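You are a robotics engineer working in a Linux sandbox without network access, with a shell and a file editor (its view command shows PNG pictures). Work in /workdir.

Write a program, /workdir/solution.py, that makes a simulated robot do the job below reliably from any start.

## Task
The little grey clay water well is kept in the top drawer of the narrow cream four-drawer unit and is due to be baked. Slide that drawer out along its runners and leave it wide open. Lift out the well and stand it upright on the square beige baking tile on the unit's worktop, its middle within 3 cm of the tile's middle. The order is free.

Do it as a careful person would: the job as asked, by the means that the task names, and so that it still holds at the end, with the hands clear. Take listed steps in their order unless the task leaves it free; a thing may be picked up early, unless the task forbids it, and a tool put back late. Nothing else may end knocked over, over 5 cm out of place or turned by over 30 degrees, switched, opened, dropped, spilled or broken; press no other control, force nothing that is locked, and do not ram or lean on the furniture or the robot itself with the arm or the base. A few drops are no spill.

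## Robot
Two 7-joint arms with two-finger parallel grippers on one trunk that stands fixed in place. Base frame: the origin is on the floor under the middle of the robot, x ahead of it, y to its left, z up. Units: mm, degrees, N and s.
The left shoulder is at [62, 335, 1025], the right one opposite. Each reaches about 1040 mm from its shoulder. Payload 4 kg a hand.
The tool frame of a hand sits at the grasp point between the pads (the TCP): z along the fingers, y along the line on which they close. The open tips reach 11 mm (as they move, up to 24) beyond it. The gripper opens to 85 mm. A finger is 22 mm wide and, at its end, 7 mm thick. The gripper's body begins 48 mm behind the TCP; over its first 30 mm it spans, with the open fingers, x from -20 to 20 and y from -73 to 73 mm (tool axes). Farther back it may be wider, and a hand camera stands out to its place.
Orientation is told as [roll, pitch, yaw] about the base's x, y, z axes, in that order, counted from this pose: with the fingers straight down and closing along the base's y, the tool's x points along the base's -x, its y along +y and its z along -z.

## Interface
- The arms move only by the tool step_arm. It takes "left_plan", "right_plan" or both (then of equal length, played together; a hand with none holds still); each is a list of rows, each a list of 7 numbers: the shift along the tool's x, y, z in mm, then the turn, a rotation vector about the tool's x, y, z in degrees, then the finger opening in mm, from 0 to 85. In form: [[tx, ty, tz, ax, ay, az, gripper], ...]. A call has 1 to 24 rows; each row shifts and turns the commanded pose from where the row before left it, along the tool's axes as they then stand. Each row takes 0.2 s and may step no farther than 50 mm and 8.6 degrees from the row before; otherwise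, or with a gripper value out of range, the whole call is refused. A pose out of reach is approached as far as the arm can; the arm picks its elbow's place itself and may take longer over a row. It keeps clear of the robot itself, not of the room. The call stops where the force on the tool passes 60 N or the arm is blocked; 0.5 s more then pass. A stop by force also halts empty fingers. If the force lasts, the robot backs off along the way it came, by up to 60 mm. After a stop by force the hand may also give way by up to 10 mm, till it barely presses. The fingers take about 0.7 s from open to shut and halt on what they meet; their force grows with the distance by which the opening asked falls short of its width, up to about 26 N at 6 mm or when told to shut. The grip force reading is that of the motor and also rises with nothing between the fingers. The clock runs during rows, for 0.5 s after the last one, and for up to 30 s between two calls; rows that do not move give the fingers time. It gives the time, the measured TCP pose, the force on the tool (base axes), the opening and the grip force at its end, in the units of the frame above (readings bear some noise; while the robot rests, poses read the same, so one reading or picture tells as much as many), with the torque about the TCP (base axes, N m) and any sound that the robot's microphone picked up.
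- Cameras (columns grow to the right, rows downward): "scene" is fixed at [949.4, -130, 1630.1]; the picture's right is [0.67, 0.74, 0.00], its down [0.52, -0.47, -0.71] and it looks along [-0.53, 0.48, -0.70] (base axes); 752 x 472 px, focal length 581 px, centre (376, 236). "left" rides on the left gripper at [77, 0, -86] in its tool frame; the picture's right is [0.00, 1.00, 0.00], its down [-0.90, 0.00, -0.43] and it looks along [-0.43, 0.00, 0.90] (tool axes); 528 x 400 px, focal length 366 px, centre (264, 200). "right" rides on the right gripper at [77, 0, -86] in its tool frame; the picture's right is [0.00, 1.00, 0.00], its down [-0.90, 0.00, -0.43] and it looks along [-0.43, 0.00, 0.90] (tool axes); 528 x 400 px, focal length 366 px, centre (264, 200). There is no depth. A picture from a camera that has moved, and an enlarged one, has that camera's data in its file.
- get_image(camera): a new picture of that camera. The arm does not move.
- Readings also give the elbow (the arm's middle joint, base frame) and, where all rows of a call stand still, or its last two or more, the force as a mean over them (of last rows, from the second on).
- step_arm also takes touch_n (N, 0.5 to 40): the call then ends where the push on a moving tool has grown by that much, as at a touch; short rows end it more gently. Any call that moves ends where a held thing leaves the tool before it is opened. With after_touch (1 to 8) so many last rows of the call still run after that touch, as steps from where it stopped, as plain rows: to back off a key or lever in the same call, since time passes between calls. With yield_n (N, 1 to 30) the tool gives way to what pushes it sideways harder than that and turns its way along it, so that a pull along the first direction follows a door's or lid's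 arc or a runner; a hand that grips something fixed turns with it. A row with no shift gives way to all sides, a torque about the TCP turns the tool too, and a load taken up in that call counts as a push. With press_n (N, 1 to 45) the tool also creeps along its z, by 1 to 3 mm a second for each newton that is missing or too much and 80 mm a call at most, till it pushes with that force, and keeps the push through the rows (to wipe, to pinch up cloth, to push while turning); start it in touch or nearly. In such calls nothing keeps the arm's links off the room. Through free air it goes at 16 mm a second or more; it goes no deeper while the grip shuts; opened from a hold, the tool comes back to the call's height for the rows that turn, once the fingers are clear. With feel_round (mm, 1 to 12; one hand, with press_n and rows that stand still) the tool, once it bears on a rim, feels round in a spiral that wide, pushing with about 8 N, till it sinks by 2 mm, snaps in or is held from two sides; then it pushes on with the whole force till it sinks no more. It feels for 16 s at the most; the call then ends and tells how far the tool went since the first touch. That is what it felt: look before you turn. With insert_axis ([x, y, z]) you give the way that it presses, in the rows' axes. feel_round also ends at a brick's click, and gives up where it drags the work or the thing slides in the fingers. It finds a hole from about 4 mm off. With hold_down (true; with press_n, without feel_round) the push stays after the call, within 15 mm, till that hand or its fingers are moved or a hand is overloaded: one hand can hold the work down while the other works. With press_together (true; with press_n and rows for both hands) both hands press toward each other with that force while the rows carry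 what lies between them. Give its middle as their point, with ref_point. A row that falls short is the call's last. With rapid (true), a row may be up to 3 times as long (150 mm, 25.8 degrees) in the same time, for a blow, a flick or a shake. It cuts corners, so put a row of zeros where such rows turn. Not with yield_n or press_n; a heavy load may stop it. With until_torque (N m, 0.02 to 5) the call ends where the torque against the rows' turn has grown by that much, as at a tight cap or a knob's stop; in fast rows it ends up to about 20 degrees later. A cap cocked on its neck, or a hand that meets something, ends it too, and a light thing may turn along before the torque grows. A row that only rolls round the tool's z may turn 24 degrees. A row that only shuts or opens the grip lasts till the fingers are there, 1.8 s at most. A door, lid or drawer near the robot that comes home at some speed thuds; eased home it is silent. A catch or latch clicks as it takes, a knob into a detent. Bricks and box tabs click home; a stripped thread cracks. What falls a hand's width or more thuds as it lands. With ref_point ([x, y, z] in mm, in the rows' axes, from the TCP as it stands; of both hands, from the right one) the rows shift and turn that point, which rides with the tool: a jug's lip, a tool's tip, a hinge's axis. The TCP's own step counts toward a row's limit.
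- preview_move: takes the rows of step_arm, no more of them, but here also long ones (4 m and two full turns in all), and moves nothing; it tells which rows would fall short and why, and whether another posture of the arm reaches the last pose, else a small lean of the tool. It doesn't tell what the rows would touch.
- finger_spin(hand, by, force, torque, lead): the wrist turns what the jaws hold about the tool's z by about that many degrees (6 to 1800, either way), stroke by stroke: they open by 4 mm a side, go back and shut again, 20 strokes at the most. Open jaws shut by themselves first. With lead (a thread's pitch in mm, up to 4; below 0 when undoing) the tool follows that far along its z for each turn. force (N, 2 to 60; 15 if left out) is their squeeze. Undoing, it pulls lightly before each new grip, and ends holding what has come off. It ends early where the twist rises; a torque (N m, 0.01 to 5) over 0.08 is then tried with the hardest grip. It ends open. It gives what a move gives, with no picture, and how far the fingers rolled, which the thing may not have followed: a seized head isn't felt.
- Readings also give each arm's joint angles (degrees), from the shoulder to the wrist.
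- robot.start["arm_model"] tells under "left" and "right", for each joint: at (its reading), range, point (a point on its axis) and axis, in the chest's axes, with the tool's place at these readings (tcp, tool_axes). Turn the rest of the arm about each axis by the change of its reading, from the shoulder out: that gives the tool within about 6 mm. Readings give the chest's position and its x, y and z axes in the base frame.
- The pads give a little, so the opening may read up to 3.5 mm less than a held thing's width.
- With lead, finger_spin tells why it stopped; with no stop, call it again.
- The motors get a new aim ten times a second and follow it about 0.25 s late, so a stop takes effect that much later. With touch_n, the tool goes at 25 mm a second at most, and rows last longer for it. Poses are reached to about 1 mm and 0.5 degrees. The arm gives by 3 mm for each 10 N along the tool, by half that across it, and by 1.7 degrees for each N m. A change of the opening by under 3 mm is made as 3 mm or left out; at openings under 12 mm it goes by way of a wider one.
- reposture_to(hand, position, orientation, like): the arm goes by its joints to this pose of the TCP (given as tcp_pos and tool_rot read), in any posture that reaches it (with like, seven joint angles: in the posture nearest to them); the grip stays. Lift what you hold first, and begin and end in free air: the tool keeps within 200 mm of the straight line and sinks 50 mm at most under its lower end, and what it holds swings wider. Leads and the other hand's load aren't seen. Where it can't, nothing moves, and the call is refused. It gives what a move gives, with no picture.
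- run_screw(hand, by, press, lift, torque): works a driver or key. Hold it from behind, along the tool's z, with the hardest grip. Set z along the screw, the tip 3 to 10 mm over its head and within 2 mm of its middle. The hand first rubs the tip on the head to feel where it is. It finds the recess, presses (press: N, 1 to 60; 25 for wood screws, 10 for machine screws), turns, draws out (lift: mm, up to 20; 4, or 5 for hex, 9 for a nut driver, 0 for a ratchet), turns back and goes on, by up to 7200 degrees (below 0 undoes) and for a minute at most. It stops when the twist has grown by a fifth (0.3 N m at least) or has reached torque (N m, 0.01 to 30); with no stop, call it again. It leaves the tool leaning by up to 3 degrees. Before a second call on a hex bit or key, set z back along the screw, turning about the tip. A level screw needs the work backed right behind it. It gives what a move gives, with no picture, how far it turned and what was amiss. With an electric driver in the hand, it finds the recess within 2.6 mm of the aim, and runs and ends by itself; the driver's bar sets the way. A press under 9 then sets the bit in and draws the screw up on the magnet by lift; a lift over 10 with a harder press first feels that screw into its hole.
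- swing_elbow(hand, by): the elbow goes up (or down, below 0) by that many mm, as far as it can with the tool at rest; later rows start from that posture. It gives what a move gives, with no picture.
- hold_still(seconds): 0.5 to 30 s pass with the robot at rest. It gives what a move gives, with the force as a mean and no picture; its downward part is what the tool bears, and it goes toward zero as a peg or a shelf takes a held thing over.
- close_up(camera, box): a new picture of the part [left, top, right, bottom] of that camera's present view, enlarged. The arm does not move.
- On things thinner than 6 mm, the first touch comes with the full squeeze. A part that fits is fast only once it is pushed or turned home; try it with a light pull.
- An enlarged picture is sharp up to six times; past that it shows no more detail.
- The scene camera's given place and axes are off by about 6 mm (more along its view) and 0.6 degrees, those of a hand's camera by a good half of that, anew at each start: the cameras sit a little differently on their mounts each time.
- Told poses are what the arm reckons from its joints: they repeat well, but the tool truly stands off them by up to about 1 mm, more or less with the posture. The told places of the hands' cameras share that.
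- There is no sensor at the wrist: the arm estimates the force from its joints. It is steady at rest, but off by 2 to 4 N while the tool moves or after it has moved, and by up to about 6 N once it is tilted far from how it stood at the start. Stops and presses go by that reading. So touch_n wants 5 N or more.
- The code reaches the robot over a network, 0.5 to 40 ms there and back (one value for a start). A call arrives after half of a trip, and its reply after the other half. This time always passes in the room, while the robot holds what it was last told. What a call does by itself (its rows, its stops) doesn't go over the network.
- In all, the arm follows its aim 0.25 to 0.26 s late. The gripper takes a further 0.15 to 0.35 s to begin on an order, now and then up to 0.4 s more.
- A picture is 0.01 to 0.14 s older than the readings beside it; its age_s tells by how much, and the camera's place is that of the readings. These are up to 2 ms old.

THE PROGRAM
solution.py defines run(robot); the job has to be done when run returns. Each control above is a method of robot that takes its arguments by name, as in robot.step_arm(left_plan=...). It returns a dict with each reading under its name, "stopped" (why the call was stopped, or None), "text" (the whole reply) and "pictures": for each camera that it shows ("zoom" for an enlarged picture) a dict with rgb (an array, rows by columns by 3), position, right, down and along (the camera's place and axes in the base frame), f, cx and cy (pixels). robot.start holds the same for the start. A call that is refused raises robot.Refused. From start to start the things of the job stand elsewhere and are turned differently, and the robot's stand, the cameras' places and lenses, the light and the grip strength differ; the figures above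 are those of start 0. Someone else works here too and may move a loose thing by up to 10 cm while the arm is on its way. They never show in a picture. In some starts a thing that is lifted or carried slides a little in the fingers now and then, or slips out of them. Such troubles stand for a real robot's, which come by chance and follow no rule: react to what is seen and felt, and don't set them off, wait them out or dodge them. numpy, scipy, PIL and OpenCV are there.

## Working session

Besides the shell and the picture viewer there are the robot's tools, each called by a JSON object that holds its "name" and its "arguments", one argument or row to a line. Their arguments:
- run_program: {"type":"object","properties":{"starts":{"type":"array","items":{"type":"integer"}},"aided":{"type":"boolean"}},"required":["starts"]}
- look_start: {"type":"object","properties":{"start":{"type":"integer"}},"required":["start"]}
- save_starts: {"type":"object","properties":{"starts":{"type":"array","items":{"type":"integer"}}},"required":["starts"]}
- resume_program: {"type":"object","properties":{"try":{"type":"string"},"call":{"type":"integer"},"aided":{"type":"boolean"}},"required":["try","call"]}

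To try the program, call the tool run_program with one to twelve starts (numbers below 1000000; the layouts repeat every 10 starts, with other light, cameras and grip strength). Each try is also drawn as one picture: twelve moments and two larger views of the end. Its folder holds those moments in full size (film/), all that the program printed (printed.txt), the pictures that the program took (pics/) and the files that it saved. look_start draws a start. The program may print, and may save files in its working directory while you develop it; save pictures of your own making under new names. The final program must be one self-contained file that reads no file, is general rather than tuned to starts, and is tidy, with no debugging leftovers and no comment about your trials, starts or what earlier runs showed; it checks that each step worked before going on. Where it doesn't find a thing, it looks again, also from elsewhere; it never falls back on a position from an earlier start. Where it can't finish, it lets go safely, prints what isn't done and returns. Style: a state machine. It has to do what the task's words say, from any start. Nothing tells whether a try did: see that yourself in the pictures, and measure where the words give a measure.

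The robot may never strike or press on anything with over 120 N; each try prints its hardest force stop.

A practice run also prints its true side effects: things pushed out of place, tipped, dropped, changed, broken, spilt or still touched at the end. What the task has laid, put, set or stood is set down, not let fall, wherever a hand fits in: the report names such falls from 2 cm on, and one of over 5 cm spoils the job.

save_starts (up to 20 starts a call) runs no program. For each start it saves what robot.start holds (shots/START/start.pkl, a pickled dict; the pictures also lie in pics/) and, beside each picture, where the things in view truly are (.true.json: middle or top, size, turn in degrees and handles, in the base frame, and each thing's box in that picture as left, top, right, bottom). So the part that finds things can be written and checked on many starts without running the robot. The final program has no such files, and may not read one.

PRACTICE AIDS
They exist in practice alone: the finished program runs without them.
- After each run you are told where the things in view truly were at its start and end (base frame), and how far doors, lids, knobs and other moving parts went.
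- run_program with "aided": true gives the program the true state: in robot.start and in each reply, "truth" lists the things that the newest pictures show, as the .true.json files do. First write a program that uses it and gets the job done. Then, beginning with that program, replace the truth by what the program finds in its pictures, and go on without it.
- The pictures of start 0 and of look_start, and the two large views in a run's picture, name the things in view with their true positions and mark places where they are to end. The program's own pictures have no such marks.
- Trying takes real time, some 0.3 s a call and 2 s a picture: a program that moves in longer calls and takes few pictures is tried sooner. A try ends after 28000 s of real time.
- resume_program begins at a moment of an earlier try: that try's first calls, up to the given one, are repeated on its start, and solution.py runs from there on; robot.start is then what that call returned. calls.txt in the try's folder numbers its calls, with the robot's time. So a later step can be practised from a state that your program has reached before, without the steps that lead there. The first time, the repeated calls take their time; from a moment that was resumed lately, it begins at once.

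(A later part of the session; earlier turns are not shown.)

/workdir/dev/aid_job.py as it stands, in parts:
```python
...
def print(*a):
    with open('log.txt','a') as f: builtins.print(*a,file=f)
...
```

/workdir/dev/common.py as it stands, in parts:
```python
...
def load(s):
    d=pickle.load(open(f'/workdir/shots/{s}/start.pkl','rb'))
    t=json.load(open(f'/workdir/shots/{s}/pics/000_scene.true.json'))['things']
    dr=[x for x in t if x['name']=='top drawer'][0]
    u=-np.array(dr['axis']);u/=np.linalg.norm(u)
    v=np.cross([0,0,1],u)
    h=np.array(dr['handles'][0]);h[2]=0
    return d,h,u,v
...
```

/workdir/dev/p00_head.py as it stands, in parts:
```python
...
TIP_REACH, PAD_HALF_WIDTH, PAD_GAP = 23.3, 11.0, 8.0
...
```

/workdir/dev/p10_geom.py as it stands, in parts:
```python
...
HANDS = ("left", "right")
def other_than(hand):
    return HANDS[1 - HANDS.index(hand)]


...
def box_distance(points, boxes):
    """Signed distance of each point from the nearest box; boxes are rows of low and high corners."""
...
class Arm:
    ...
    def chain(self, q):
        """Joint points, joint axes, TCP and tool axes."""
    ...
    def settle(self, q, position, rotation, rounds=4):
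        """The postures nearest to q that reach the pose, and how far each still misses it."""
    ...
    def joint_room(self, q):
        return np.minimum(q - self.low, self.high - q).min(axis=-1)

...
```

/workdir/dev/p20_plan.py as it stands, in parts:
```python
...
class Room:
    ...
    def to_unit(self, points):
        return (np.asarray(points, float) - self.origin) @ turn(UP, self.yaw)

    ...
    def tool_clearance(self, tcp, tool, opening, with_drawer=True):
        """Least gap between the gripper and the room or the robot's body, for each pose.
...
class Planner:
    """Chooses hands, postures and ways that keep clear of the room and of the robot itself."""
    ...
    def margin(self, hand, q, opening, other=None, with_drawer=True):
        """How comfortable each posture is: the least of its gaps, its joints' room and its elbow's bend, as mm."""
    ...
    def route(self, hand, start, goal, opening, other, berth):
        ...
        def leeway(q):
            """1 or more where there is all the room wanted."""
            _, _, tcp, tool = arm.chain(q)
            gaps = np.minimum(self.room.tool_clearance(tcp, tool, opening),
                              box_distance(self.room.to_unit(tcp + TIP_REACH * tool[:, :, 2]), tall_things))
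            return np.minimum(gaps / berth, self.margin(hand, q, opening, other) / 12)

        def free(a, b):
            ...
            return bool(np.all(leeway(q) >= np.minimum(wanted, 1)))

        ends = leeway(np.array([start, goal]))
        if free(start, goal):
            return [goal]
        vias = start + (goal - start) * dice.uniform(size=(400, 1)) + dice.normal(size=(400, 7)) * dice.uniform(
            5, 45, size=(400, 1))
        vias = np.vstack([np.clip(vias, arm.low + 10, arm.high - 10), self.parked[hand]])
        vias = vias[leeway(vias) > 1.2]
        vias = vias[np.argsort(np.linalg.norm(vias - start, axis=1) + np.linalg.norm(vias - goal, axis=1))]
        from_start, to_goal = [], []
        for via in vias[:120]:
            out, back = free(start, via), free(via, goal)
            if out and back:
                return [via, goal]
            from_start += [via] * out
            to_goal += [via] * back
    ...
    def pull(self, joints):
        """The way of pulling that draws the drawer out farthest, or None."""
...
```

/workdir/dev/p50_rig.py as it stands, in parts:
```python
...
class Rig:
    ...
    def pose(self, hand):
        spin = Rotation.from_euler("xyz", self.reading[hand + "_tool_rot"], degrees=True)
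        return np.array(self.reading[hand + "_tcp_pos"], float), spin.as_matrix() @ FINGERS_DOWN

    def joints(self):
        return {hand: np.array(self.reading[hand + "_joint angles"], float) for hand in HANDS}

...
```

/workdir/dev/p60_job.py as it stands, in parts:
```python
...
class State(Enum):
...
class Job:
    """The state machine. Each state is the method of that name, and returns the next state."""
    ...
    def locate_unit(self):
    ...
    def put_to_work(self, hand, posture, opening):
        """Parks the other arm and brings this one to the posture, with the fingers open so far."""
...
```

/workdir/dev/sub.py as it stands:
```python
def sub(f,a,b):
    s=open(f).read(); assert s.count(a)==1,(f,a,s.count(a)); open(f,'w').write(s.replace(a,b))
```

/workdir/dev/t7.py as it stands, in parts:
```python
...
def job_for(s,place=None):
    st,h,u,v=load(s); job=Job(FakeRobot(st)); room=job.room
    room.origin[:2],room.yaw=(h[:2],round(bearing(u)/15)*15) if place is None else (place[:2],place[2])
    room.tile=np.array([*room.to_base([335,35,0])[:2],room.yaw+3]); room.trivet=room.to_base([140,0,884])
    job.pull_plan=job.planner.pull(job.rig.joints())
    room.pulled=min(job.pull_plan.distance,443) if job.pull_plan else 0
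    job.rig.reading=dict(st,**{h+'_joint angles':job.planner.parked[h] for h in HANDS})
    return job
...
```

View /workdir/runs/019_start20995/film.png

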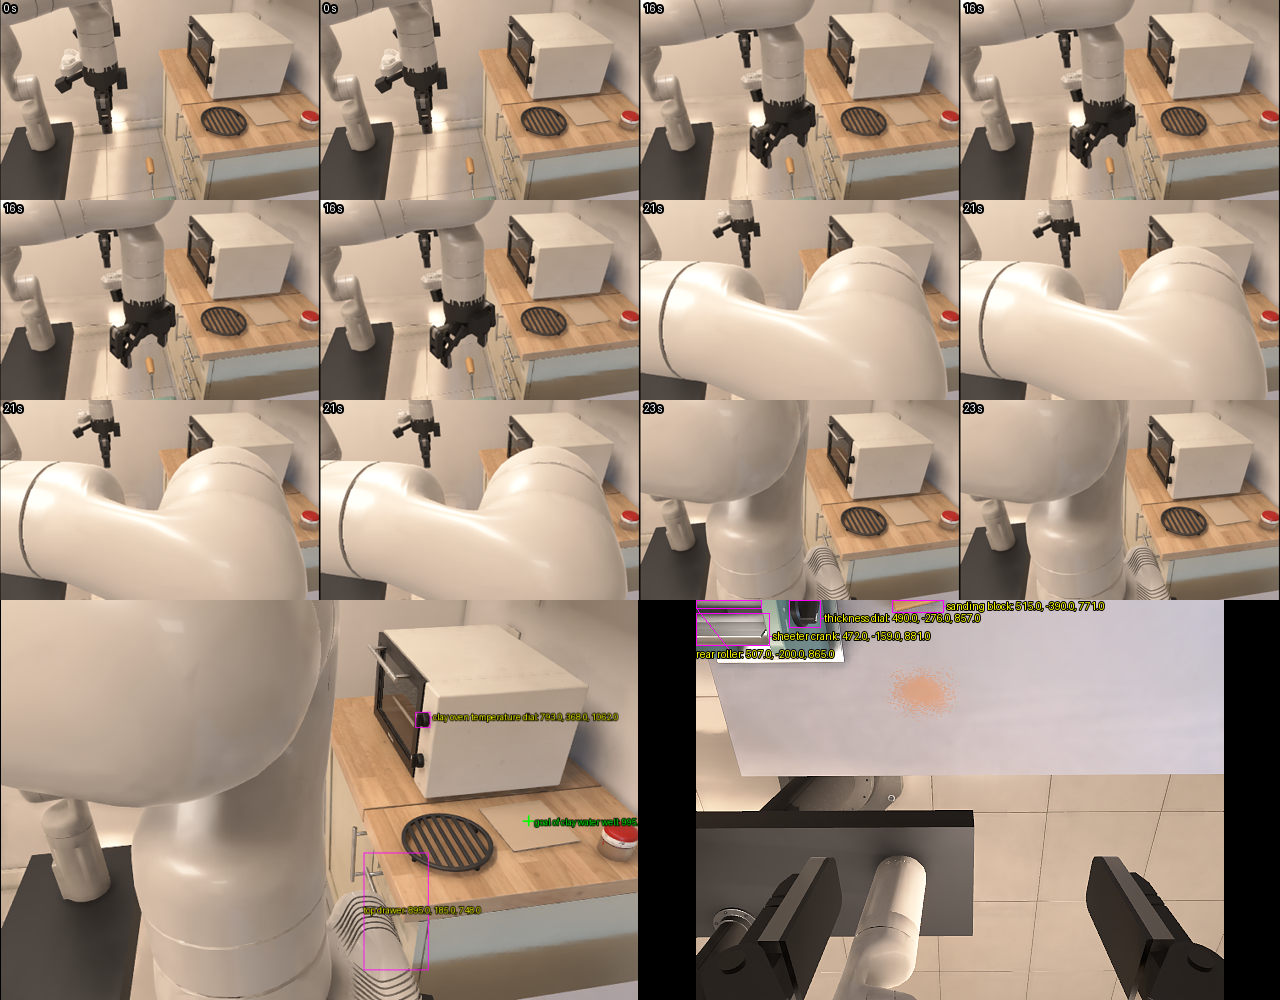

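```bash
cd /workdir && cat runs/019_start20995/calls.txt; head -c 3000 runs/019_start20995/log.txt; ls runs/019_start20995; sed -n 300,350p dev/p20_plan.py; cat dev/dbg.py; cat dev/k2.py
```

```text
1 16.2 s reposture_to
2 18.8 s reposture_to
3 21.3 s reposture_to
4 22.5 s reposture_to
find_mount_error [ 0.1 -1.1 -4.1] 0.84 (0.3s)
find_mount_error [ 4.1 -0.9 -3.1] 0.79 (0.2s)
find_unit [655.5 182.6  -0.2] 1.34 (1.0s)
locate_unit ==> LOCATE_HANDLE (1.6s)
pull Pull(hand='right', side=-1, last_tilt=34, posture=array([ 64.5,  56. ,   0. ,  79.5,  74.9,  47.6, 149.2]), distance=np.float64(445.0)) (2.4s)
route (None, 45.0) (3.1s)
route (None, 30.0) (3.0s)
route (None, 18.0) (3.0s)
route (2, 45.0) (0.5s)
      repo r 16.2 [444.2, -199.3, 1154.1] F [-0.3, 1.1, -1.2] w 85.2 q [ 19  13   0  72   0  96 103] dq 2 
      repo r 18.8 [471.9, -344.3, 1150.1] F [0.5, 0.9, -1.0] w 85.2 q [-3 14 -1 71  0 96 66] dq 0 
      repo r 21.3 [447.4, -491.0, 1146.4] F [2.1, -0.3, -0.7] w 85.2 q [-22  16   1  70   0  96  29] dq 2 
      repo r 22.5 [399.7, -439.3, 1195.6] F [1.6, -0.1, -0.8] w 85.2 q [-18   7   0  72   0 101  18] dq 0 
route (None, 45.0) (3.2s)
route (None, 30.0) (3.2s)
route (None, 18.0) (3.4s)
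locate_handle SETBACK the left arm has no free way
pull Pull(hand='right', side=1, last_tilt=34, posture=array([ 64.5,  56. ,   0. ,  79.5,  74.9,  47.6, -30.8]), distance=np.float64(445.0)) (2.5s)
route (None, 45.0) (3.2s)
route (None, 30.0) (3.5s)
route (None, 18.0) (3.6s)
route (None, 45.0) (3.3s)
route (None, 30.0) (3.4s)
route (None, 18.0) (3.4s)
locate_handle SETBACK the left arm has no free way
pull Pull(hand='right', side=1, last_tilt=34, posture=array([ 64.5,  56. ,   0. ,  79.5,  74.9,  47.6, -30.8]), distance=np.float64(445.0)) (2.5s)
route (None, 45.0) (3.3s)
route (None, 30.0) (3.1s)
route (None, 18.0) (3.1s)
route (None, 45.0) (3.0s)
route (None, 30.0) (3.2s)
route (None, 18.0) (3.5s)
locate_handle SETBACK the left arm has no free way
pull Pull(hand='right', side=1, last_tilt=34, posture=array([ 64.5,  56. ,   0. ,  79.5,  74.9,  47.6, -30.8]), distance=np.float64(445.0)) (2.6s)
route (None, 45.0) (3.4s)
route (None, 30.0) (3.3s)
route (None, 18.0) (3.4s)
route (None, 45.0) (3.4s)
route (None, 30.0) (3.3s)
route (None, 18.0) (3.4s)
locate_handle SETBACK the left arm has no free way
pull Pull(hand='right', side=1, last_tilt=34, posture=array([ 64.5,  56. ,   0. ,  79.5,  74.9,  47.6, -30.8]), distance=np.float64(445.0)) (2.5s)
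route (None, 45.0) (3.2s)
route (None, 30.0) (3.4s)
route (None, 18.0) (3.4s)
route (None, 45.0) (3.3s)
route (None, 30.0) (3.3s)
route (None, 18.0) (3.4s)
locate_handle SETBACK the left arm has no free way
pull Pull(hand='right', side=1, last_tilt=34, posture=array([ 64.5,  56. ,   0. ,  79.5,  74.9,  47.6, -30.8]), distance=np.float64(445.0)) (2.5s)
route (None, 45.0) (3.3s)
route (None, 30.0) (3.3s)
route (None, 18.0) (3.3s)
route (None, 45.0) (3.2s)
route (None, 30.0) (3.2s)
route (None, 18.0) (3.1s)
locate_handle SETBACK the left arm has no free way
pull Pull(hand='right', side=1, last_tilt=34, posture=array([ 64.5,  56. ,   0. ,  79.5,  74.9,  47.6, -30.8]), distance=np.float64(445.0)) (2.3s)
route (None, 45.0) (3.1s)
route (None, 30.0) (3.2s)
route (None, 18.0) (3.3s)
route (None, 45.0) (3.2s)
route (Noncalls.txt
film
film.png
log.txt
pics
printed.txt
solution.py
    out = room.out_from_under(*lifted)
    first, last = raised(out), raised(end)
    (u0, v0, _), (u1, v1, _) = room.to_unit([first[0], last[0]])
    way = [lifted, out, first]
    if u0 < WORKTOP_FRONT and abs(v1) > 80:
        corner = (WORKTOP_FRONT + 25, np.clip(v1, -80, 80))
    elif max(v0, v1) > 110 and max(u0, u1) > 150:  # round the oven
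        corner = (120, 60)
    else:
        return way + [last, end]
    share = np.hypot(corner[0] - u0, corner[1] - v0)
    share /= share + np.hypot(corner[0] - u1, corner[1] - v1)
    rotation = Rotation.from_rotvec(rotation_error(first[1], last[1]) * share).as_matrix() @ first[1]
    return way + [raised((room.to_base([*corner, 0]), rotation)), last, end]


class Planner:
    """Chooses hands, postures and ways that keep clear of the room and of the robot itself."""

    def __init__(self, arms, room):
        self.arms, self.room = arms, room
        self.parked = {hand: self.rest_posture(hand) for hand in HANDS}
        self.failed_grasps = []

    def rest_posture(self, hand, tilt=0.0, towards=0.0):
        """The arm drawn in, high over the robot's own stand."""
        arm = self.arms[hand]
        side = np.sign(arm.shoulder[1])
        options = arm.postures(arm.shoulder + [340 + tilt, side * 110, 170 + 2 * tilt], leaning(tilt, towards))
        return options[np.argmax(arm.chain(options)[0][:, 3, 2] - np.abs(options[:, 4]))]

    def margin(self, hand, q, opening, other=None, with_drawer=True):
        """How comfortable each posture is: the least of its gaps, its joints' room and its elbow's bend, as mm."""
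        shape, q = q.shape[:-1], q.reshape(-1, 7)
        arm, other_hand = self.arms[hand], other_than(hand)
        points, axes, tcp, tool = arm.chain(q)
        centres, radii = arm.link_spheres(points, axes)
        links = np.minimum(box_distance(self.room.to_unit(centres), self.room.obstacles(with_drawer)),
                           box_distance(centres, BODY[:3])) - radii
        mine, my_radii = arm.all_spheres(q, opening)
        theirs, their_radii = self.arms[other_hand].all_spheres(
            (self.parked[other_hand] if other is None else other)[None], FULL_OPENING)
        apart = np.linalg.norm(mine[:, :, None] - theirs[:, None], axis=-1) - my_radii[:, None] - their_radii
        own = np.linalg.norm(mine[:, len(radii):] - arm.shoulder, axis=-1) - my_radii[len(radii):] - 70
        return np.min([self.room.tool_clearance(tcp, tool, opening, with_drawer), (links.min(axis=1) - 6) / 2,
                       (apart.min(axis=(1, 2)) - 6) / 2, own.min(axis=1) / 2, 0.7 * arm.joint_room(q),
                       0.4 * np.abs(q[:, 3])], axis=0).reshape(shape)

    def glide_margins(self, hand, q, start, way, opening, **options):
        """Margins (pose, start posture) on a straight way of the tool, and the postures on it."""
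        trail, misses = self.arms[hand].follow(q, [start] + along_way(start, way, 25, 7))


import time as _time
np.set_printoptions(precision=1,suppress=True,linewidth=200)
def log(*a):
    with open('log.txt','a') as f: print(*a,file=f)
_call=Rig.call
def call(self,control,**a):
    try: rep=_call(self,control,**a)
    except Setback as e:
        log('   REFUSED',e); raise
    if control in('step_arm','reposture_to'):
        h=a.get('hand') or ('left' if 'left_plan' in a else 'right')
        log('     ',control[:4],h[0],rep['t'],rep[h+'_tcp_pos'],'F',rep[h+'_force'],'w',rep[h+'_width'],'q',np.round(rep[h+'_joint angles']).astype(int),('dq %.0f'%np.abs(np.array(a['like'])-rep[h+'_joint angles']).max()) if 'like' in a else '',('STOP '+rep['stopped'][:130]) if rep['stopped'] else '')
    else: log('     ',control,a)
    return rep
Rig.call=call
def _wrap(cls,name,fmt):
    fn=getattr(cls,name) if cls else globals()[name]
    def w(*a,**k):
        t=_time.process_time()
        try: r=fn(*a,**k)
        except Setback as e:
            log(name,'SETBACK',e); raise
        log(name,fmt(r,*a),'(%.1fs)'%(_time.process_time()-t)); return r
    if cls: setattr(cls,name,w)
    else: globals()[name]=w
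for _s in State:
    if _s is not State.DONE: _wrap(Job,_s.name.lower(),lambda r,j:'==> '+r.name)
for _n in('find_unit','find_handle','find_drawer','find_tile','find_trivet','find_mount_error'): _wrap(None,_n,lambda r,*a:f'{r[0]} {r[1]:.2f}')
_wrap(WellFinder,'fit',lambda r,f,*a:f'score {r[0]:.0f} fit {r[1].fit:.2f} base {r[1].base} unit {f.room.to_unit(r[1].base)} upright {r[1].upright} yaw {bearing(r[1].axes[:,0 if r[1].upright else 2]):.0f}')
_tr=lambda tr,pl,*a:None if tr is None else f"{tr.hand} tilt {tr.grasp.tilt} op {tr.grasp.opening} az {(bearing(tr.grasp.rotation[:,2])-pl.room.yaw+180)%360-180:.0f} top {tr.grasp.up_in_tool[0]>0} skew {tr.grasp.skew:.0f} gm {tr.grasp.margin:.1f} to {pl.room.to_unit(tr.spot)} az {tr.towards-pl.room.yaw:.0f} lean {tr.lean} m {tr.margin:.1f}"
_wrap(Planner,'transfer',_tr); _wrap(Planner,'redirect',_tr); _wrap(Planner,'retreat',lambda r,*a:r)
_wrap(Planner,'pull',lambda r,*a:r); _wrap(Planner,'route',lambda r,*a:(r and len(r),a[-1]))
# replay the travels of logged runs through the new router
from t7 import *
def one(d):
    s=int(d.split('start')[-1]); job=job_for(s%10); pl=job.planner; room=job.room; full=min(job.pull_plan.distance,443)
    st=load(s%10)[0]; Q={h:np.array(st[h+'_joint angles'],float) for h in HANDS}; W={h:85. for h in HANDS}
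    L=open(d+'/log.txt').read().splitlines(); T=[]; cur=None; pulled=0
    for l in L:
        m=re.match(r'\s+(step|repo) (\w) .* w (\S+) q \[(.*?)\]',l)
        if not(m and m[1]=='repo') and cur and cur['h']: T.append(cur); cur=None
        if l.startswith('route'): cur=dict(h=None,pulled=pulled)
        if l.startswith('pull ==>'): pulled=full
        if m:
            h='left' if m[2]=='l' else 'right'; q=np.array(m[4].split(),float)
            if m[1]=='repo' and cur:
                if not cur['h']: cur.update(h=h,a=Q[h],o=Q[other_than(h)],w=W[h],n=0)
                cur['b']=q; cur['n']+=1
            Q[h]=q; W[h]=float(m[3])
    out=[]
    for t in T:
        room.pulled=t['pulled']; t0=time.time()
        for berth in BERTHS:
            r=pl.route(t['h'],t['a'],t['b'],t['w'],t['o'],berth)
            if r: break
        legs=0;a=t['a']
        for g in r or []:
            way=pl.arms[t['h']].chain(np.linspace(a,g,9))[2]; bow=8*np.linalg.norm(np.diff(way,2,axis=0),axis=1).max()
            legs+=int(max(np.sqrt(bow/MOST_BOW),np.abs(g-a).max()/45))+1; a=g
        out.append((berth if r else 0,len(r or []),t['n'],legs,time.time()-t0,d[-12:]))
    room.pulled=full
    return out
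if __name__=='__main__':
    ds=sorted(sum([glob.glob(f'/workdir/runs/{a}_start*') for a in sys.argv[1:]],[]))
    with Pool(2) as P: R=sum(P.map(one,ds,1),[])
    print(len(R),Counter((r[0],r[1]) for r in R),'legs old/new',sum(r[2] for r in R),sum(r[3] for r in R),'max t %.1f'%max(r[4] for r in R)); print([r for r in R if r[0]<45])
```

{"name": "save_starts", "arguments": {
  "starts": [20995]
}}

```text
shots/20995: start.pkl, pics/000_scene.true.json, pics/000_right.true.json, pics/000_left.true.json
```

```bash
cd /workdir/dev && cat t7.py | head -40; sed -n 1,200p p10_geom.py | grep -n "def \|class " ; cat p00_head.py; cat > k3.py <<'E'
import pickle,sys,numpy as np
src=''.join(open(f'/workdir/dev/{p}.py').read() for p in 'p00_head p10_geom p20_plan p30_view p40_sight p50_rig p60_job'.split())
exec(src)
np.set_printoptions(precision=1,suppress=True,linewidth=200)
st=pickle.load(open('/workdir/shots/20995/start.pkl','rb'))
class R: start=st
job=Job(R); job.locate_unit.__func__
job.visits[State.LOCATE_UNIT]=1; job.locate_unit()
pl=job.planner; Q=job.rig.joints()
print(Q, pl.parked, st['left_tcp_pos'], st['right_tcp_pos'], job.room.origin, job.room.yaw)
arm=pl.arms['left']; print(arm.low,arm.high)
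q=np.linspace(Q['left'],pl.parked['left'],30)
_,_,tcp,tool=arm.chain(q)
print(np.c_[tcp,job.room.tool_clearance(tcp,tool,85),pl.margin('left',q,85,pl.parked['right']),arm.joint_room(q)])
print(job.room.tool_clearance(*arm.chain(pl.parked['left'][None])[2:],85))
E
python k3.py
```

```text
from lib import *
from multiprocessing import Pool
for f in ('p50_rig.py','p60_job.py'): exec(open(f).read())
class FakeRobot:
    def __init__(s,st): s.start=st
@functools.lru_cache(None)
def job_for(s,place=None):
    st,h,u,v=load(s); job=Job(FakeRobot(st)); room=job.room
    room.origin[:2],room.yaw=(h[:2],round(bearing(u)/15)*15) if place is None else (place[:2],place[2])
    room.tile=np.array([*room.to_base([335,35,0])[:2],room.yaw+3]); room.trivet=room.to_base([140,0,884])
    job.pull_plan=job.planner.pull(job.rig.joints())
    room.pulled=min(job.pull_plan.distance,443) if job.pull_plan else 0
    job.rig.reading=dict(st,**{h+'_joint angles':job.planner.parked[h] for h in HANDS})
    return job
def plan_for(job,well):
    job.well=well; job.planner.failed_grasps.clear()
    try: job.plan(); return job.transfer
    except Setback: return None
def up(room,u,v,yaw,z=DRAWER_FLOOR_Z): return Well(room.to_base([u,v,z]),turn(UP,room.yaw+yaw),z)
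def cell(a):
    s,u,v,yaw=a; job=job_for(s); t=plan_for(job,up(job.room,u,v,yaw))
    return '  ..  ' if t is None else '%3.0f%s%2d'%(t.margin,'T' if t.spot[2]==876 else 's',t.grasp.tilt)
if __name__=='__main__':
    with Pool(os.cpu_count()) as P:
        for s,yaws in((6,(-85,)),(8,(33,)),(2,(126,)),(4,(16,))):
            for yaw in yaws:
                print('layout',s,'yaw',yaw); us=(20,35,50,65,80,95); vs=(-78,-60,-30,0,30,60,78)
                R=P.map(cell,[(s,u,v,yaw) for u in us for v in vs])
                for i,u in enumerate(us): print('%4d'%u,' '.join(R[i*len(vs):(i+1)*len(vs)]))
10:def other_than(hand):
14:def unit(v):
19:def turn(axis, degrees):
23:def heading(degrees):
27:def bearing(v):
31:def angle_between(a, b):
35:def axes_from(z, x):
42:def leaning(tilt, towards):
47:def rotation_error(now, goal):
51:def between(start, end, step, swing):
60:def along_way(start, way, step, swing):
68:def box_distance(points, boxes):
80:def tool_spheres(opening):
98:class Arm:
101:    def __init__(self, start, hand):
117:    def chain(self, q):
128:    def pose(self, q):
132:    def settle(self, q, position, rotation, rounds=4):
144:    def postures(self, position, rotation):
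166:    def _zyz(m):
170:    def follow(self, q, poses):
179:    def joint_room(self, q):
182:    def link_spheres(self, points, axes):
190:    def all_spheres(self, q, opening):
"""Open the top drawer of the four-drawer unit and stand the clay well on the baking tile.

The job runs as a state machine (class Job). The unit, its handle, the tile and the well are found
in the pictures; given here are only sizes, and the outline of the fixed furniture round the unit.
Units are mm, degrees and N. The unit's frame has its origin on the floor under the shut handle of
the top drawer, its first axis into the unit, its second to the left and its third up.
"""
from collections import Counter
from dataclasses import dataclass, replace
from enum import Enum

import cv2
import numpy as np
from scipy.spatial.transform import Rotation

# The unit, in its own frame.
WORKTOP_Z, WORKTOP_UNDER_Z, WORKTOP_FRONT, WORKTOP_BACK = 870.0, 832.0, 12.0, 585.0
HALF_WIDTH = 150.0
HANDLE_Z, HANDLE_LENGTH, HANDLE_THICKNESS = 761.0, 160.0, 12.0
DRAWER_FACE, DRAWER_INSIDE, DRAWER_HALF_WIDTH = 40.0, 68.0, 104.0
DRAWER_FLOOR_Z, DRAWER_RIM_Z, DRAWER_TRAVEL = 728.0, 802.0, 445.0
LOW_THINGS_Z, TALL_THINGS_Z = 888.0, 928.0  # the tops of what lies and of what stands on the worktop
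TILE_SIDE, TILE_Z, TRIVET_RADIUS = 150.0, 876.0, 90.0

# The well, from the middle of its underside.
DISC_RADIUS, RING_RADIUS, RING_HEIGHT, BORE_RADIUS = 21.0, 16.0, 22.5, 11.5
POST_OFFSET, BAR_HEIGHT, CRANK_REACH = 14.3, 47.0, 24.0
LYING_TILTS = (95.0, 100.0, 104.0)  # on its side it rests on the disc's rim, and on the ring or the windlass

# The hands.
ARM_SLACK = 3.0  # of the full stretch, left unused
HANDLE_TILT, HANDLE_DEPTH, HANDLE_STANDOFF = 52.0, 7.0, 130.0
HANDLE_OPENING, HANDLE_RELEASE, FULL_OPENING = 38.0, 26.0, 85.0
WIDE_OPENING, NARROW_OPENING = 60.0, 45.0
TIP_REACH, PAD_HALF_WIDTH, PAD_GAP = 23.3, 11.0, 8.0
HOVER, FIRST_LIFT = 70.0, 12.0
LEAST_MARGIN, AMPLE_MARGIN = 3.0, 14.0
BERTHS, MOST_BOW = (45.0, 30.0, 18.0), 8.0  # of a swinging hand: the gaps it tries to keep; how far a leg may curve
CAMERA_PLACE = np.array([77.0, 0.0, -86.0])  # in the tool frame
CAMERA_SIGHT = np.array([-0.33, 0.0, 0.944])  # a line of sight that passes well over the fingertips
{'left': array([-100.2,  -23.1,  -75.4,   86.5,  -22.7,   98.8, -157.7]), 'right': array([ 37.4,  11.9,  -2.5,  72.5,   0.6,  95.5, 140.3])} {'left': array([-18.1,   6.7,   0.1,  72. ,  -0. , 101.3,  18.2]), 'right': array([-18.1,   6.7,   0.1,  72. ,  -0. , 101.3,  18.2])} [370.9, 272.0, 1146.1] [368.6, -76.1, 1157.8] [655.5 182.6   0. ] -0.2392578125
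[-175. -126. -175.    2. -175. -117. -175.] [175. 126. 175. 145. 175. 117. 175.]
[[ 370.7  272.1 1146.3  283.3    7.3   17.3]
 [ 368.   275.9 1156.1  276.5    6.2   18.1]
 [ 365.3  280.1 1165.3  270.9    5.6   18. ]
 [ 362.7  284.7 1174.   266.6    5.5   17.9]
 [ 360.2  289.7 1182.   263.6    6.1   17.9]
 [ 358.   295.1 1189.5  261.9    7.2   17.8]
 [ 356.   300.8 1196.4  261.6    8.9   17.7]
 [ 354.2  306.9 1202.6  262.4   11.1   17.6]
 [ 352.8  313.3 1208.1  264.5   12.3   17.5]
 [ 351.7  319.9 1213.   267.5   12.2   17.4]
 [ 351.   326.7 1217.1  271.6   12.1   17.3]
 [ 350.6  333.7 1220.7  276.4   12.1   17.3]
 [ 350.6  340.8 1223.5  282.    12.    17.2]
 [ 351.   348.  1225.7  288.3   12.    17.1]
 [ 351.8  355.1 1227.2  295.1   11.9   17. ]
 [ 353.   362.3 1228.2  302.4   11.8   16.9]
 [ 354.5  369.4 1228.5  310.1   11.8   16.8]
 [ 356.4  376.4 1228.2  318.    11.7   16.7]
 [ 358.7  383.2 1227.4  326.    11.7   16.7]
 [ 361.3  389.8 1226.1  334.2   11.6   16.6]
 [ 364.2  396.2 1224.3  342.1   11.5   16.5]
 [ 367.4  402.4 1222.1  341.3   11.5   16.4]
 [ 370.9  408.3 1219.5  340.7   11.4   16.3]
 [ 374.5  413.8 1216.5  332.1   11.4   16.2]
 [ 378.4  419.1 1213.3  321.9   11.3   16.1]
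 [ 382.4  424.  1209.9  312.    11.2   16. ]
 [ 386.6  428.5 1206.3  302.4   11.2   16. ]
 [ 390.9  432.7 1202.5  293.2   11.1   15.9]
 [ 395.3  436.5 1198.7  284.5   11.1   15.8]
 [ 399.8  440.  1194.9  276.3   11.    15.7]]
[276.3]
```

{"name": "save_starts", "arguments": {
  "starts": [30000,30001,30002,30003,30004,30005,30006,30007,30008,30009,30010,30011,30012,30013,30014,30015,30016,30017,30018,30019]
}}

```text
shots/30000: start.pkl, pics/000_scene.true.json, pics/000_right.true.json, pics/000_left.true.json
shots/30001: start.pkl, pics/000_scene.true.json, pics/000_right.true.json, pics/000_left.true.json
shots/30002: start.pkl, pics/000_scene.true.json, pics/000_right.true.json, pics/000_left.true.json
shots/30003: start.pkl, pics/000_scene.true.json, pics/000_right.true.json, pics/000_left.true.json
shots/30004: start.pkl, pics/000_scene.true.json, pics/000_right.true.json, pics/000_left.true.json
shots/30005: start.pkl, pics/000_scene.true.json, pics/000_right.true.json, pics/000_left.true.json
shots/30006: start.pkl, pics/000_scene.true.json, pics/000_right.true.json, pics/000_left.true.json
shots/30007: start.pkl, pics/000_scene.true.json, pics/000_right.true.json, pics/000_left.true.json
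shots/30008: start.pkl, pics/000_scene.true.json, pics/000_right.true.json, pics/000_left.true.json
shots/30009: start.pkl, pics/000_scene.true.json, pics/000_right.true.json, pics/000_left.true.json
shots/30010: start.pkl, pics/000_scene.true.json, pics/000_right.true.json, pics/000_left.true.json
shots/30011: start.pkl, pics/000_scene.true.json, pics/000_right.true.json, pics/000_left.true.json
shots/30012: start.pkl, pics/000_scene.true.json, pics/000_right.true.json, pics/000_left.true.json
shots/30013: start.pkl, pics/000_scene.true.json, pics/000_right.true.json, pics/000_left.true.json
shots/30014: start.pkl, pics/000_scene.true.json, pics/000_right.true.json, pics/000_left.true.json
shots/30015: start.pkl, pics/000_scene.true.json, pics/000_right.true.json, pics/000_left.true.json
shots/30016: start.pkl, pics/000_scene.true.json, pics/000_right.true.json, pics/000_left.true.json
shots/30017: start.pkl, pics/000_scene.true.json, pics/000_right.true.json, pics/000_left.true.json
shots/30018: start.pkl, pics/000_scene.true.json, pics/000_right.true.json, pics/000_left.true.json
shots/30019: start.pkl, pics/000_scene.true.json, pics/000_right.true.json, pics/000_left.true.json
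```

```bash
cd /workdir/dev && sed -n 78,200p p10_geom.py; cat sub.py; cat ev.py; python - <<'E'
import pickle,glob,numpy as np
np.set_printoptions(precision=0,suppress=True,linewidth=200)
for f in sorted(glob.glob('/workdir/shots/*/start.pkl'),key=lambda f:(int(f.split('/')[-2])%10,int(f.split('/')[-2]))):
    st=pickle.load(open(f,'rb'))
    print(f.split('/')[-2].rjust(6),np.array(st['left_joint angles']),np.array(st['left_tcp_pos']),np.array(st['right_joint angles']),np.array(st['right_tcp_pos']))
E
```

```text
# ---------------------------------------------------------------- the arms

def tool_spheres(opening):
    """The gripper and its cameras as spheres (x, y, z, radius) in the tool frame."""
    half = opening / 2
    tip = 24.0 - 13.0 * (opening / 85.0) ** 3
    spheres = [(0, 0, z, 39) for z in (-118, -145, -175, -205, -235, -265)]
    spheres += [(80, 0, -103, 24), (52, 0, -120, 12)]
    for side in (-1, 1):
        finger = [(7.5, half + 3.5, tip - 3.5, 4), (6.5, half + 4.5, tip - 14, 5), (5, half + 7, tip - 26, 7)]
        links = [(5, half + 12, tip - 38, 10)]
        for k in (0, 1 / 3, 2 / 3, 1):
            links += [(5, (half + 22) * (1 - k) + 58 * k, (tip - 50) * (1 - k) - 76 * k, 11),
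                      (11, (half + 6) * (1 - k) + 13 * k, (tip - 46) * (1 - k) - 76 * k, 9)]
        spheres += [(x * across, side * y, z, radius) for x, y, z, radius in finger + links for across in (-1, 1)]
        spheres += [(0, side * 20, -80, 24), (-40, side * 6, -97, 16), (-40, side * 6, -117, 16),
                    (54, side * 22, -155, 25)]
    return np.array(spheres, float)


class Arm:
    """Kinematics of one arm. Joint angles are in degrees; all methods take batches."""

    def __init__(self, start, hand):
        model = start["arm_model"][hand]
        chest, axes = np.array(start["chest position"]), np.array(start["chest axes"])
        self.at = np.array(model["at"], float)
        self.low, self.high = np.array(model["range"], float).T
        self.points = chest + np.array(model["point"]) @ axes
        self.axes = unit(np.array(model["axis"]) @ axes)
        self.tcp = chest + np.array(model["tcp"]) @ axes
        self.tool = (np.array(model["tool_axes"]) @ axes).T
        self.shoulder = np.array([*self.points[0, :2], self.points[1, 2]])
        self.upper, self.fore, self.wrist = (np.linalg.norm(b - a) for a, b in (
            (self.points[1], self.points[3]), (self.points[3], self.points[5]), (self.points[5], self.tcp)))
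        _, straight_axes, _, straight_tool = self.chain(np.zeros((1, 7)))
        self.signs = np.sign(straight_axes[0].sum(axis=1))
        self.straight_tool = straight_tool[0]

    def chain(self, q):
        """Joint points, joint axes, TCP and tool axes."""
        rot, shift = np.tile(np.eye(3), (len(q), 1, 1)), np.zeros((len(q), 3))
        points, axes = [], []
        for j in range(7):
            points.append(rot @ self.points[j] + shift)
            axes.append(rot @ self.axes[j])
            rot = rot @ Rotation.from_rotvec(np.radians(q[:, j:j + 1] - self.at[j]) * self.axes[j]).as_matrix()
            shift = points[-1] - rot @ self.points[j]
        return np.stack(points, 1), np.stack(axes, 1), rot @ self.tcp + shift, rot @ self.tool

    def pose(self, q):
        _, _, tcp, tool = self.chain(q[None])
        return tcp[0], tool[0]

    def settle(self, q, position, rotation, rounds=4):
        """The postures nearest to q that reach the pose, and how far each still misses it."""
        for done in range(rounds + 1):
            points, axes, tcp, tool = self.chain(q)
            error = np.hstack([position - tcp, 300 * rotation_error(tool, rotation)])
            if done == rounds:
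                return q, np.linalg.norm(error, axis=1)
            jacobian = np.concatenate([np.cross(axes, tcp[:, None] - points), 300 * axes], axis=2)
            gram = np.swapaxes(jacobian, 1, 2) @ jacobian + 25 * np.eye(6)
            step = np.degrees(jacobian @ np.linalg.solve(gram, error[..., None]))[..., 0]
            q = np.clip(q + np.clip(step, -20, 20), self.low, self.high)

    def postures(self, position, rotation):
        """Postures that reach the pose, with the elbow anywhere from straight up to level."""
        reach = position - self.wrist * rotation[:, 2] - self.shoulder
        span = np.linalg.norm(reach)
        if not 250 < span < self.upper + self.fore - ARM_SLACK:
            return np.zeros((0, 7))
        out = (span ** 2 + self.upper ** 2 - self.fore ** 2) / (2 * span)
        ring = axes_from(reach, UP) @ [[1, 0], [0, 1], [0, 0]]
        swivel = np.radians(np.arange(-90, 91, 15))
        elbow = out * reach / span + np.sqrt(self.upper ** 2 - out ** 2) * (
            np.column_stack([np.cos(swivel), np.sin(swivel)]) @ ring.T)
        upper, fore = unit(elbow), unit(reach - elbow)
        hinge = unit(np.cross(upper, fore))
        first = self._zyz(np.stack([np.cross(hinge, upper), hinge, upper], axis=2))
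        forearm = np.stack([np.cross(hinge, fore), hinge, fore], axis=2)
        last = self._zyz(np.swapaxes(forearm, 1, 2) @ rotation @ self.straight_tool.T)
        bend = np.degrees(np.arccos(np.clip((upper * fore).sum(1, keepdims=True), -1, 1)))
        q = np.vstack([np.hstack([first, bend, wrist]) for wrist in (last, last * [1, -1, 1] + [180, 0, 180])])
        q, miss = self.settle((q * self.signs + 180) % 360 - 180, position, rotation)
        return q[(miss < 2) & (self.joint_room(q) > 3)]

    @staticmethod
    def _zyz(m):
        return np.degrees(np.column_stack([np.arctan2(m[:, 1, 2], m[:, 0, 2]), np.arccos(np.clip(m[:, 2, 2], -1, 1)),
                                           np.arctan2(m[:, 2, 1], -m[:, 2, 0])]))

    def follow(self, q, poses):
        """Postures (pose, start, joint) while the tool runs through the poses, and how far each pose is missed."""
        trail, misses = [], []
        for position, rotation in poses:
            q, miss = self.settle(q, position, rotation, rounds=3)
            trail.append(q)
            misses.append(miss)
        return np.array(trail), np.array(misses)

    def joint_room(self, q):
        return np.minimum(q - self.low, self.high - q).min(axis=-1)

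    def link_spheres(self, points, axes):
        """Centres and radii of spheres that cover the upper arm, the elbow, the forearm and the wrist."""
        shoulder, elbow, wrist = points[:, 1], points[:, 3], points[:, 5]
        centres = [shoulder + (elbow - shoulder) * k for k in (0.3, 0.47, 0.64, 0.82)]
        centres += [elbow + (wrist - elbow) * k for k in (0.2, 0.4, 0.6, 0.8)]
        centres += [elbow + axes[:, 3] * side for side in (-35, 35)] + [wrist + axes[:, 5] * side for side in (-30, 30)]
        return np.stack(centres, 1), np.array([55.0] * 4 + [50.0] * 4 + [55.0] * 2 + [45.0] * 2)

    def all_spheres(self, q, opening):
        """The link spheres, followed by a coarse cover of the gripper."""
        points, axes, tcp, tool = self.chain(q)
        centres, radii = self.link_spheres(points, axes)
        cover = np.array([(0, 0, 0, opening / 2 + 18), (0, 0, -65, 72), (35, 0, -130, 72), (0, 0, -225, 45)])
        hand = tcp[:, None] + cover[:, :3] @ np.swapaxes(tool, 1, 2)
        return np.concatenate([centres, hand], axis=1), np.concatenate([radii, cover[:, 3]])
def sub(f,a,b):
    s=open(f).read(); assert s.count(a)==1,(f,a,s.count(a)); open(f,'w').write(s.replace(a,b))
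import sys,re,glob,numpy as np
for d in sorted(sum([glob.glob(f'../runs/{a}_start*') for a in sys.argv[1:]],[]),key=lambda s:(s.split('_')[0],int(re.findall(r'start(\d+)',s)[0]))):
    try: L=open(d+'/log.txt').read().splitlines()
    except FileNotFoundError: continue
    out=[];last=None;hold=False;ws=[]
    for l in L:
        m=re.match(r'fit score (\S+) fit (\S+) base \[(.*?)\] unit \[(.*?)\] upright (\w+) yaw (\S+)',l)
        if m and float(m[2])>.3:
            u=np.array(m[4].split(),float)
            if last is None or np.linalg.norm(u-last)>5: out.append('W(%d,%d,%d,%s%s)'%(*u,m[6],'' if m[5]=='True' else ' LYING'))
            last=u
        m=re.match(r'(transfer|redirect) (\w)\w+ tilt (\S+) op (\S+) az (\S+) .* gm (\S+) to \[(.*?)\] .* m (\S+)',l)
        if m: out.append(f"{m[1][0]}:{m[2]} t{m[3]} o{m[4][:2]} az{m[5]} gm{m[6]} m{m[8]} {'TILE' if '876' in m[7] else 'spot'}") if m[1][0]=='t' else out.append('r' if '876' in m[7] else 'r-spot')
        if re.match('(transfer|redirect) None',l): out.append(l[0]+':None')
        if l.startswith('TEST'): out.append(l[5:])
        if 'SETBACK' in l or 'REFUSED' in l: out.append('!!'+l[:110])
        if l.startswith('grasp ==> CARRY'): hold=True;ws=[]
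        m=re.match(r'\s+step .* w (\S+) q',l)
        if m and hold:
            w=float(m[1])
            if w>44: hold=False; out.append('w%.1f-%.1f'%(min(ws),max(ws)) if ws else 'w?')
            else: ws.append(w)
    print(d.split('/')[-1],' | '.join(out))
     0 [  23.   14.   53.   86.  -12.   86. -149.] [ 437.  450. 1096.] [ 52.  26.   2.  62.  -1.  92. 130.] [ 372.   55. 1108.]
    10 [  -8.    2.   22.  103.   -1.   74. -150.] [ 344.  486. 1052.] [ 52.  26.   2.  75.  -1.  79. 130.] [ 373.   52. 1031.]
 30000 [   9.    8.   42.   78.   -6.   96. -148.] [ 396.  485. 1161.] [ 50.  24.   2.  79.  -1.  77. 133.] [ 375.   26. 1031.]
 30010 [  12.    9.   44.   79.   -6.   94. -148.] [ 400.  482. 1154.] [ 52.  26.   1.  56.  -1.  97. 129.] [ 372.   58. 1133.]
     1 [  58.   18.   78.   91.  -17.   86. -160.] [ 435.  325. 1088.] [ 43.  16.   0.  75.  -0.  89. 137.] [ 374.  -33. 1112.]
    11 [111. -34.  73.  89.  33. 100. 146.] [ 403.  365. 1126.] [ 44.  18.   0.  70.   0.  92. 136.] [ 376.  -21. 1128.]
 30001 [  24.   15.   55.   82.  -12.   89. -149.] [ 439.  448. 1116.] [ 46.  21.   0.  80.  -0.  80. 134.] [ 377.    2. 1052.]
 30011 [125. -43.  71.  86.  42. 106. 133.] [ 432.  330. 1118.] [ 46.  19.   0.  75.  -0.  86. 135.] [ 375.   -5. 1088.]
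     2 [ -5.  13. -34.  84.   7.  86. 151.] [ 421.  185. 1103.] [  6.  18. -32.  71.  10.  94. 144.] [ 440. -136. 1137.]
    12 [-10.  12. -39.  80.   8.  90. 151.] [ 416.  195. 1129.] [  6.  18. -31.  76.   9.  88. 145.] [ 439. -137. 1109.]
 30002 [  2.   7. -18.  83.   2.  91. 160.] [ 403.  222. 1138.] [  5.  18. -32.  72.  10.  93. 144.] [ 439. -137. 1133.]
 30012 [  3.  15. -29.  83.   7.  84. 148.] [ 431.  161. 1090.] [  1.  16. -34.  74.   9.  93. 147.] [ 432. -156. 1136.]
     3 [  -5.    4.   23.   82.   -1.   95. -152.] [ 370.  479. 1161.] [ 53.  25.   5.  72.  -2.  83. 131.] [ 373.   50. 1054.]
    13 [  14.   16.   47.   87.  -12.   82. -147.] [ 444.  472. 1071.] [ 50.  25.   0.  77.   0.  78. 130.] [ 374.   43. 1031.]
 30003 [  -1.    8.   29.   89.   -4.   84. -150.] [ 396.  486. 1095.] [ 54.  27.   4.  66.  -2.  88. 129.] [ 370.   69. 1076.]
 30013 [ -31.   -6.   -3.   92.   -0.   94. -152.] [ 301.  452. 1154.] [ 47.  21.   0.  74.   0.  85. 133.] [ 376.    7. 1081.]
     4 [128. -47.  75.  95.  46.  98. 128.] [ 442.  314. 1053.] [ 22.  22. -16.  76.   6.  83. 143.] [ 452.  -82. 1068.]
    14 [  18.   11.   40.   87.   -7.   84. -158.] [ 438.  418. 1094.] [ 40.  15.  -3.  73.   1.  92. 138.] [ 373.  -51. 1137.]
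 30004 [108. -34.  72.  90.  33. 100. 147.] [ 395.  373. 1126.] [ 37.  13.  -4.  74.   1.  93. 139.] [ 370.  -68. 1143.]
 30014 [113. -32.  75.  84.  32. 102. 148.] [ 410.  358. 1147.] [ 47.  20.   1.  77.  -0.  83. 134.] [ 376.    2. 1072.]
     5 [  26.   20.   51.   82.  -16.   85. -155.] [ 485.  397. 1080.] [ 39.  12.  -1.  73.   0.  94. 140.] [ 369.  -70. 1150.]
    15 [  12.   27.   55.   75.  -22.   88. -140.] [ 498.  496. 1078.] [ 45.  19.  -0.  72.   0.  88. 134.] [ 376.   -6. 1103.]
 20995 [-100.  -23.  -75.   86.  -23.   99. -158.] [ 371.  272. 1146.] [ 37.  12.  -2.  72.   1.  96. 140.] [ 369.  -76. 1158.]
 30005 [-50.  31. -83.  91.  31.  86. 145.] [ 443.  314. 1059.] [ 45.  20.  -0.  84.   0.  76. 134.] [ 377.   -8. 1031.]
 30015 [  62.   18.   89.   85.  -18.   94. -154.] [ 418.  347. 1135.] [ 38.  15.  -5.  79.   1.  86. 137.] [ 373.  -48. 1101.]
     6 [125. -37.  83.  91.  37.  93. 138.] [ 443.  315. 1078.] [ 17.  22. -22.  77.   8.  82. 141.] [ 451.  -89. 1062.]
    16 [-57.  16. -73.  80.  16.  95. 166.] [ 415.  350. 1151.] [ 18.  22. -21.  78.   8.  81. 141.] [ 452.  -89. 1058.]
 30006 [-16.   6. -35.  84.   4.  91. 161.] [ 393.  239. 1142.] [ 40.  18.  -5.  84.   2.  78. 135.] [ 375.  -32. 1053.]
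 30016 [  34.   26.   67.   78.  -24.   92. -150.] [ 495.  385. 1099.] [ 41.  14.  -0.  76.   0.  91. 139.] [ 372.  -60. 1129.]
     7 [125. -39.  84.  96.  39.  89. 136.] [ 442.  317. 1044.] [ 20.  21. -18.  69.   6.  91. 143.] [ 450.  -93. 1115.]
    17 [124. -41.  77.  93.  40.  96. 135.] [ 436.  326. 1073.] [ 20.  24. -18.  80.   7.  78. 141.] [ 453.  -81. 1037.]
 30007 [  29.   20.   60.   77.  -18.   92. -152.] [ 476.  408. 1117.] [ 37.  11.  -2.  77.   0.  92. 141.] [ 366.  -86. 1142.]
 30017 [128. -36.  84.  88.  36.  95. 139.] [ 450.  304. 1090.] [ 24.  23. -15.  66.   6.  91. 142.] [ 454.  -70. 1111.]
     8 [ 14.  21. -25.  79.   9.  82. 142.] [ 448.  103. 1064.] [-40.  34. -83.  83.  34.  91. 140.] [ 467. -279. 1078.]
    18 [-12.  21. -54.  82.  17.  85. 139.] [ 431.  158. 1086.] [-38.  30. -76.  81.  29.  91. 145.] [ 469. -275. 1092.]
 30008 [ 31.  12. -10.  77.   2.  91. 139.] [ 367.   79. 1136.] [-26.  29. -61.  82.  25.  84. 145.] [ 487. -241. 1054.]
 30018 [  7.  18. -31.  71.   9.  93. 144.] [ 440.  133. 1134.] [-29.  18. -66.  87.  16.  86. 144.] [ 411. -206. 1098.]
     9 [   5.    5.   30.   87.   -2.   89. -155.] [ 386.  461. 1129.] [ 51.  25.   1.  71.  -0.  84. 130.] [ 373.   50. 1062.]
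    19 [  25.   13.   60.   82.  -12.   91. -146.] [ 421.  464. 1129.] [ 50.  26.  -0.  76.   0.  79. 130.] [ 373.   50. 1031.]
 30009 [   0.   20.   34.   82.  -11.   82. -146.] [ 466.  505. 1065.] [ 54.  23.   8.  67.  -3.  90. 134.] [ 375.   34. 1101.]
 30019 [ -13.    0.    0.   86.    0.   94. -166.] [ 365.  403. 1161.] [ 48.  20.   3.  69.  -1.  91. 135.] [ 376.   -1. 1118.]
```

```bash
cd /workdir/dev && cp -r /workdir/dev /workdir/dev_bak_019 && python - <<'E'
from sub import sub
sub('p20_plan.py','''    def margin(self, hand, q, opening, other=None, with_drawer=True):
        """How comfortable each posture is: the least of its gaps, its joints' room and its elbow's bend, as mm."""
        shape, q = q.shape[:-1], q.reshape(-1, 7)
        arm, other_hand''','''    def gaps(self, hand, q, opening, other=None, with_drawer=True):
        """For each posture the gripper's gap, and the arm's, which counts half as the arm is only roughly known."""
        arm, other_hand''')
sub('p20_plan.py','''        return np.min([self.room.tool_clearance(tcp, tool, opening, with_drawer), (links.min(axis=1) - 6) / 2,
                       (apart.min(axis=(1, 2)) - 6) / 2, own.min(axis=1) / 2, 0.7 * arm.joint_room(q),
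                       0.4 * np.abs(q[:, 3])], axis=0).reshape(shape)
''','''        arm_gap = np.min([links.min(axis=1) - 6, apart.min(axis=(1, 2)) - 6, own.min(axis=1)], axis=0)
        return self.room.tool_clearance(tcp, tool, opening, with_drawer), arm_gap / 2

    def margin(self, hand, q, opening, with_drawer=True):
        """How comfortable each posture is: the least of its gaps, its joints' room and its elbow's bend, as mm."""
        shape, q = q.shape[:-1], q.reshape(-1, 7)
        comfort = 0.7 * self.arms[hand].joint_room(q), 0.4 * np.abs(q[:, 3])
        return np.min([*self.gaps(hand, q, opening, with_drawer=with_drawer), *comfort], axis=0).reshape(shape)
''')
sub('p20_plan.py','''            gaps = np.minimum(self.room.tool_clearance(tcp, tool, opening),
                              box_distance(self.room.to_unit(tcp + TIP_REACH * tool[:, :, 2]), tall_things))
            return np.minimum(gaps / berth, self.margin(hand, q, opening, other) / 12)
''','''            tool_gap, arm_gap = self.gaps(hand, q, opening, other)
            tip_gap = box_distance(self.room.to_unit(tcp + TIP_REACH * tool[:, :, 2]), tall_things)
            return np.min([tool_gap, tip_gap, 4 * arm_gap], axis=0) / berth
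''')
sub('p20_plan.py','''        vias = vias[leeway(vias) > 1.2]''','''        vias = vias[(leeway(vias) > 1.2) & (np.abs(vias[:, 3]) > 20)]''')
E
grep -n "margin(" p20_plan.py p60_job.py | grep other; cat > k4.py <<'E'
# first travels from many start postures
from t7 import *
import pickle
S=[pickle.load(open(f,'rb')) for f in sorted(glob.glob('/workdir/shots/*/start.pkl'))]
N=[int(f.split('/')[-2]) for f in sorted(glob.glob('/workdir/shots/*/start.pkl'))]
J=[{h:np.array(s[h+'_joint angles'],float) for h in HANDS} for s in S]; del S
G={0:0,1:0,3:0,9:0,4:0,5:1,6:1,7:1,2:2,8:2}
def one(a):
    lay,i,seed=a; job=job_for(lay); pl=job.planner; room=job.room; rng=np.random.default_rng(seed)
    keep=room.pulled; room.pulled=0; Q=dict(J[i])
    if seed:
        for _ in range(50):
            for h in HANDS:
                p,r=pl.arms[h].pose(J[i][h]); q,m=pl.arms[h].settle((J[i][h]+rng.normal(size=7)*25)[None],p+rng.normal(size=3)*20,r,12); Q[h]=q[0] if m[0]<1 else J[i][h]
            if all(np.min(pl.gaps(h,Q[h][None],85,Q[other_than(h)]))>0 for h in HANDS): break
    job.rig.reading=dict(job.rig.reading,**{h+'_joint angles':Q[h] for h in HANDS},left_width=85.,right_width=85.)
    used=[]
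    def swing(h,g): job.rig.reading[h+'_joint angles']=g
    job.rig.swing=swing
    rt=Planner.route
    def route(*a):
        r=rt(pl,*a); used.append((a[-1],len(r) if r else 0)); return r
    pl.route=route
    g0=[round(float(np.min(pl.gaps(h,Q[h][None],85,Q[other_than(h)]))),1) for h in HANDS]
    t0=time.time()
    try:
        plan=pl.pull(job.rig.joints()); job.put_to_work(plan.hand,plan.posture,85.); ok=True
    except Setback as e: ok=False
    room.pulled=keep
    return ok,lay,N[i],seed,g0,used,round(time.time()-t0,1),{h:np.round(Q[h]).tolist() for h in HANDS}
if __name__=='__main__':
    reps=int(sys.argv[1])
    A=[(n%10,i,k and k*1000+i) for i,n in enumerate(N) for k in range(reps)]; A.sort()
    with Pool(os.cpu_count()) as P: R=P.map(one,A,4)
    print(len(R),'fail',sum(not r[0] for r in R),Counter(u for r in R for u in r[5]),'max t',max(r[6] for r in R))
    for r in R:
        if not r[0]: print('FAIL',r)
        elif any(u[1]==0 for u in r[5]): print(r[:7])
E
nproc; time python k4.py 5
```

```text
2
205 fail 0 Counter({(45.0, 1): 236, (45.0, 2): 170, (45.0, 0): 4, (30.0, 2): 2, (30.0, 0): 2, (18.0, 1): 2}) max t 6.3
(True, 4, 30004, 3019, [31.0, 34.0], [(45.0, 1), (45.0, 0), (30.0, 2)], 4.8)
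(True, 5, 20995, 0, [7.3, 41.8], [(45.0, 0), (30.0, 0), (18.0, 1), (45.0, 2)], 6.3)
(True, 5, 20995, 3013, [6.2, 47.1], [(45.0, 0), (30.0, 0), (18.0, 1), (45.0, 2)], 6.2)
(True, 5, 20995, 4013, [9.6, 10.3], [(45.0, 0), (30.0, 2), (45.0, 2)], 5.7)
real	4m47.184s
user	9m2.764s
sys	0m14.200s
```

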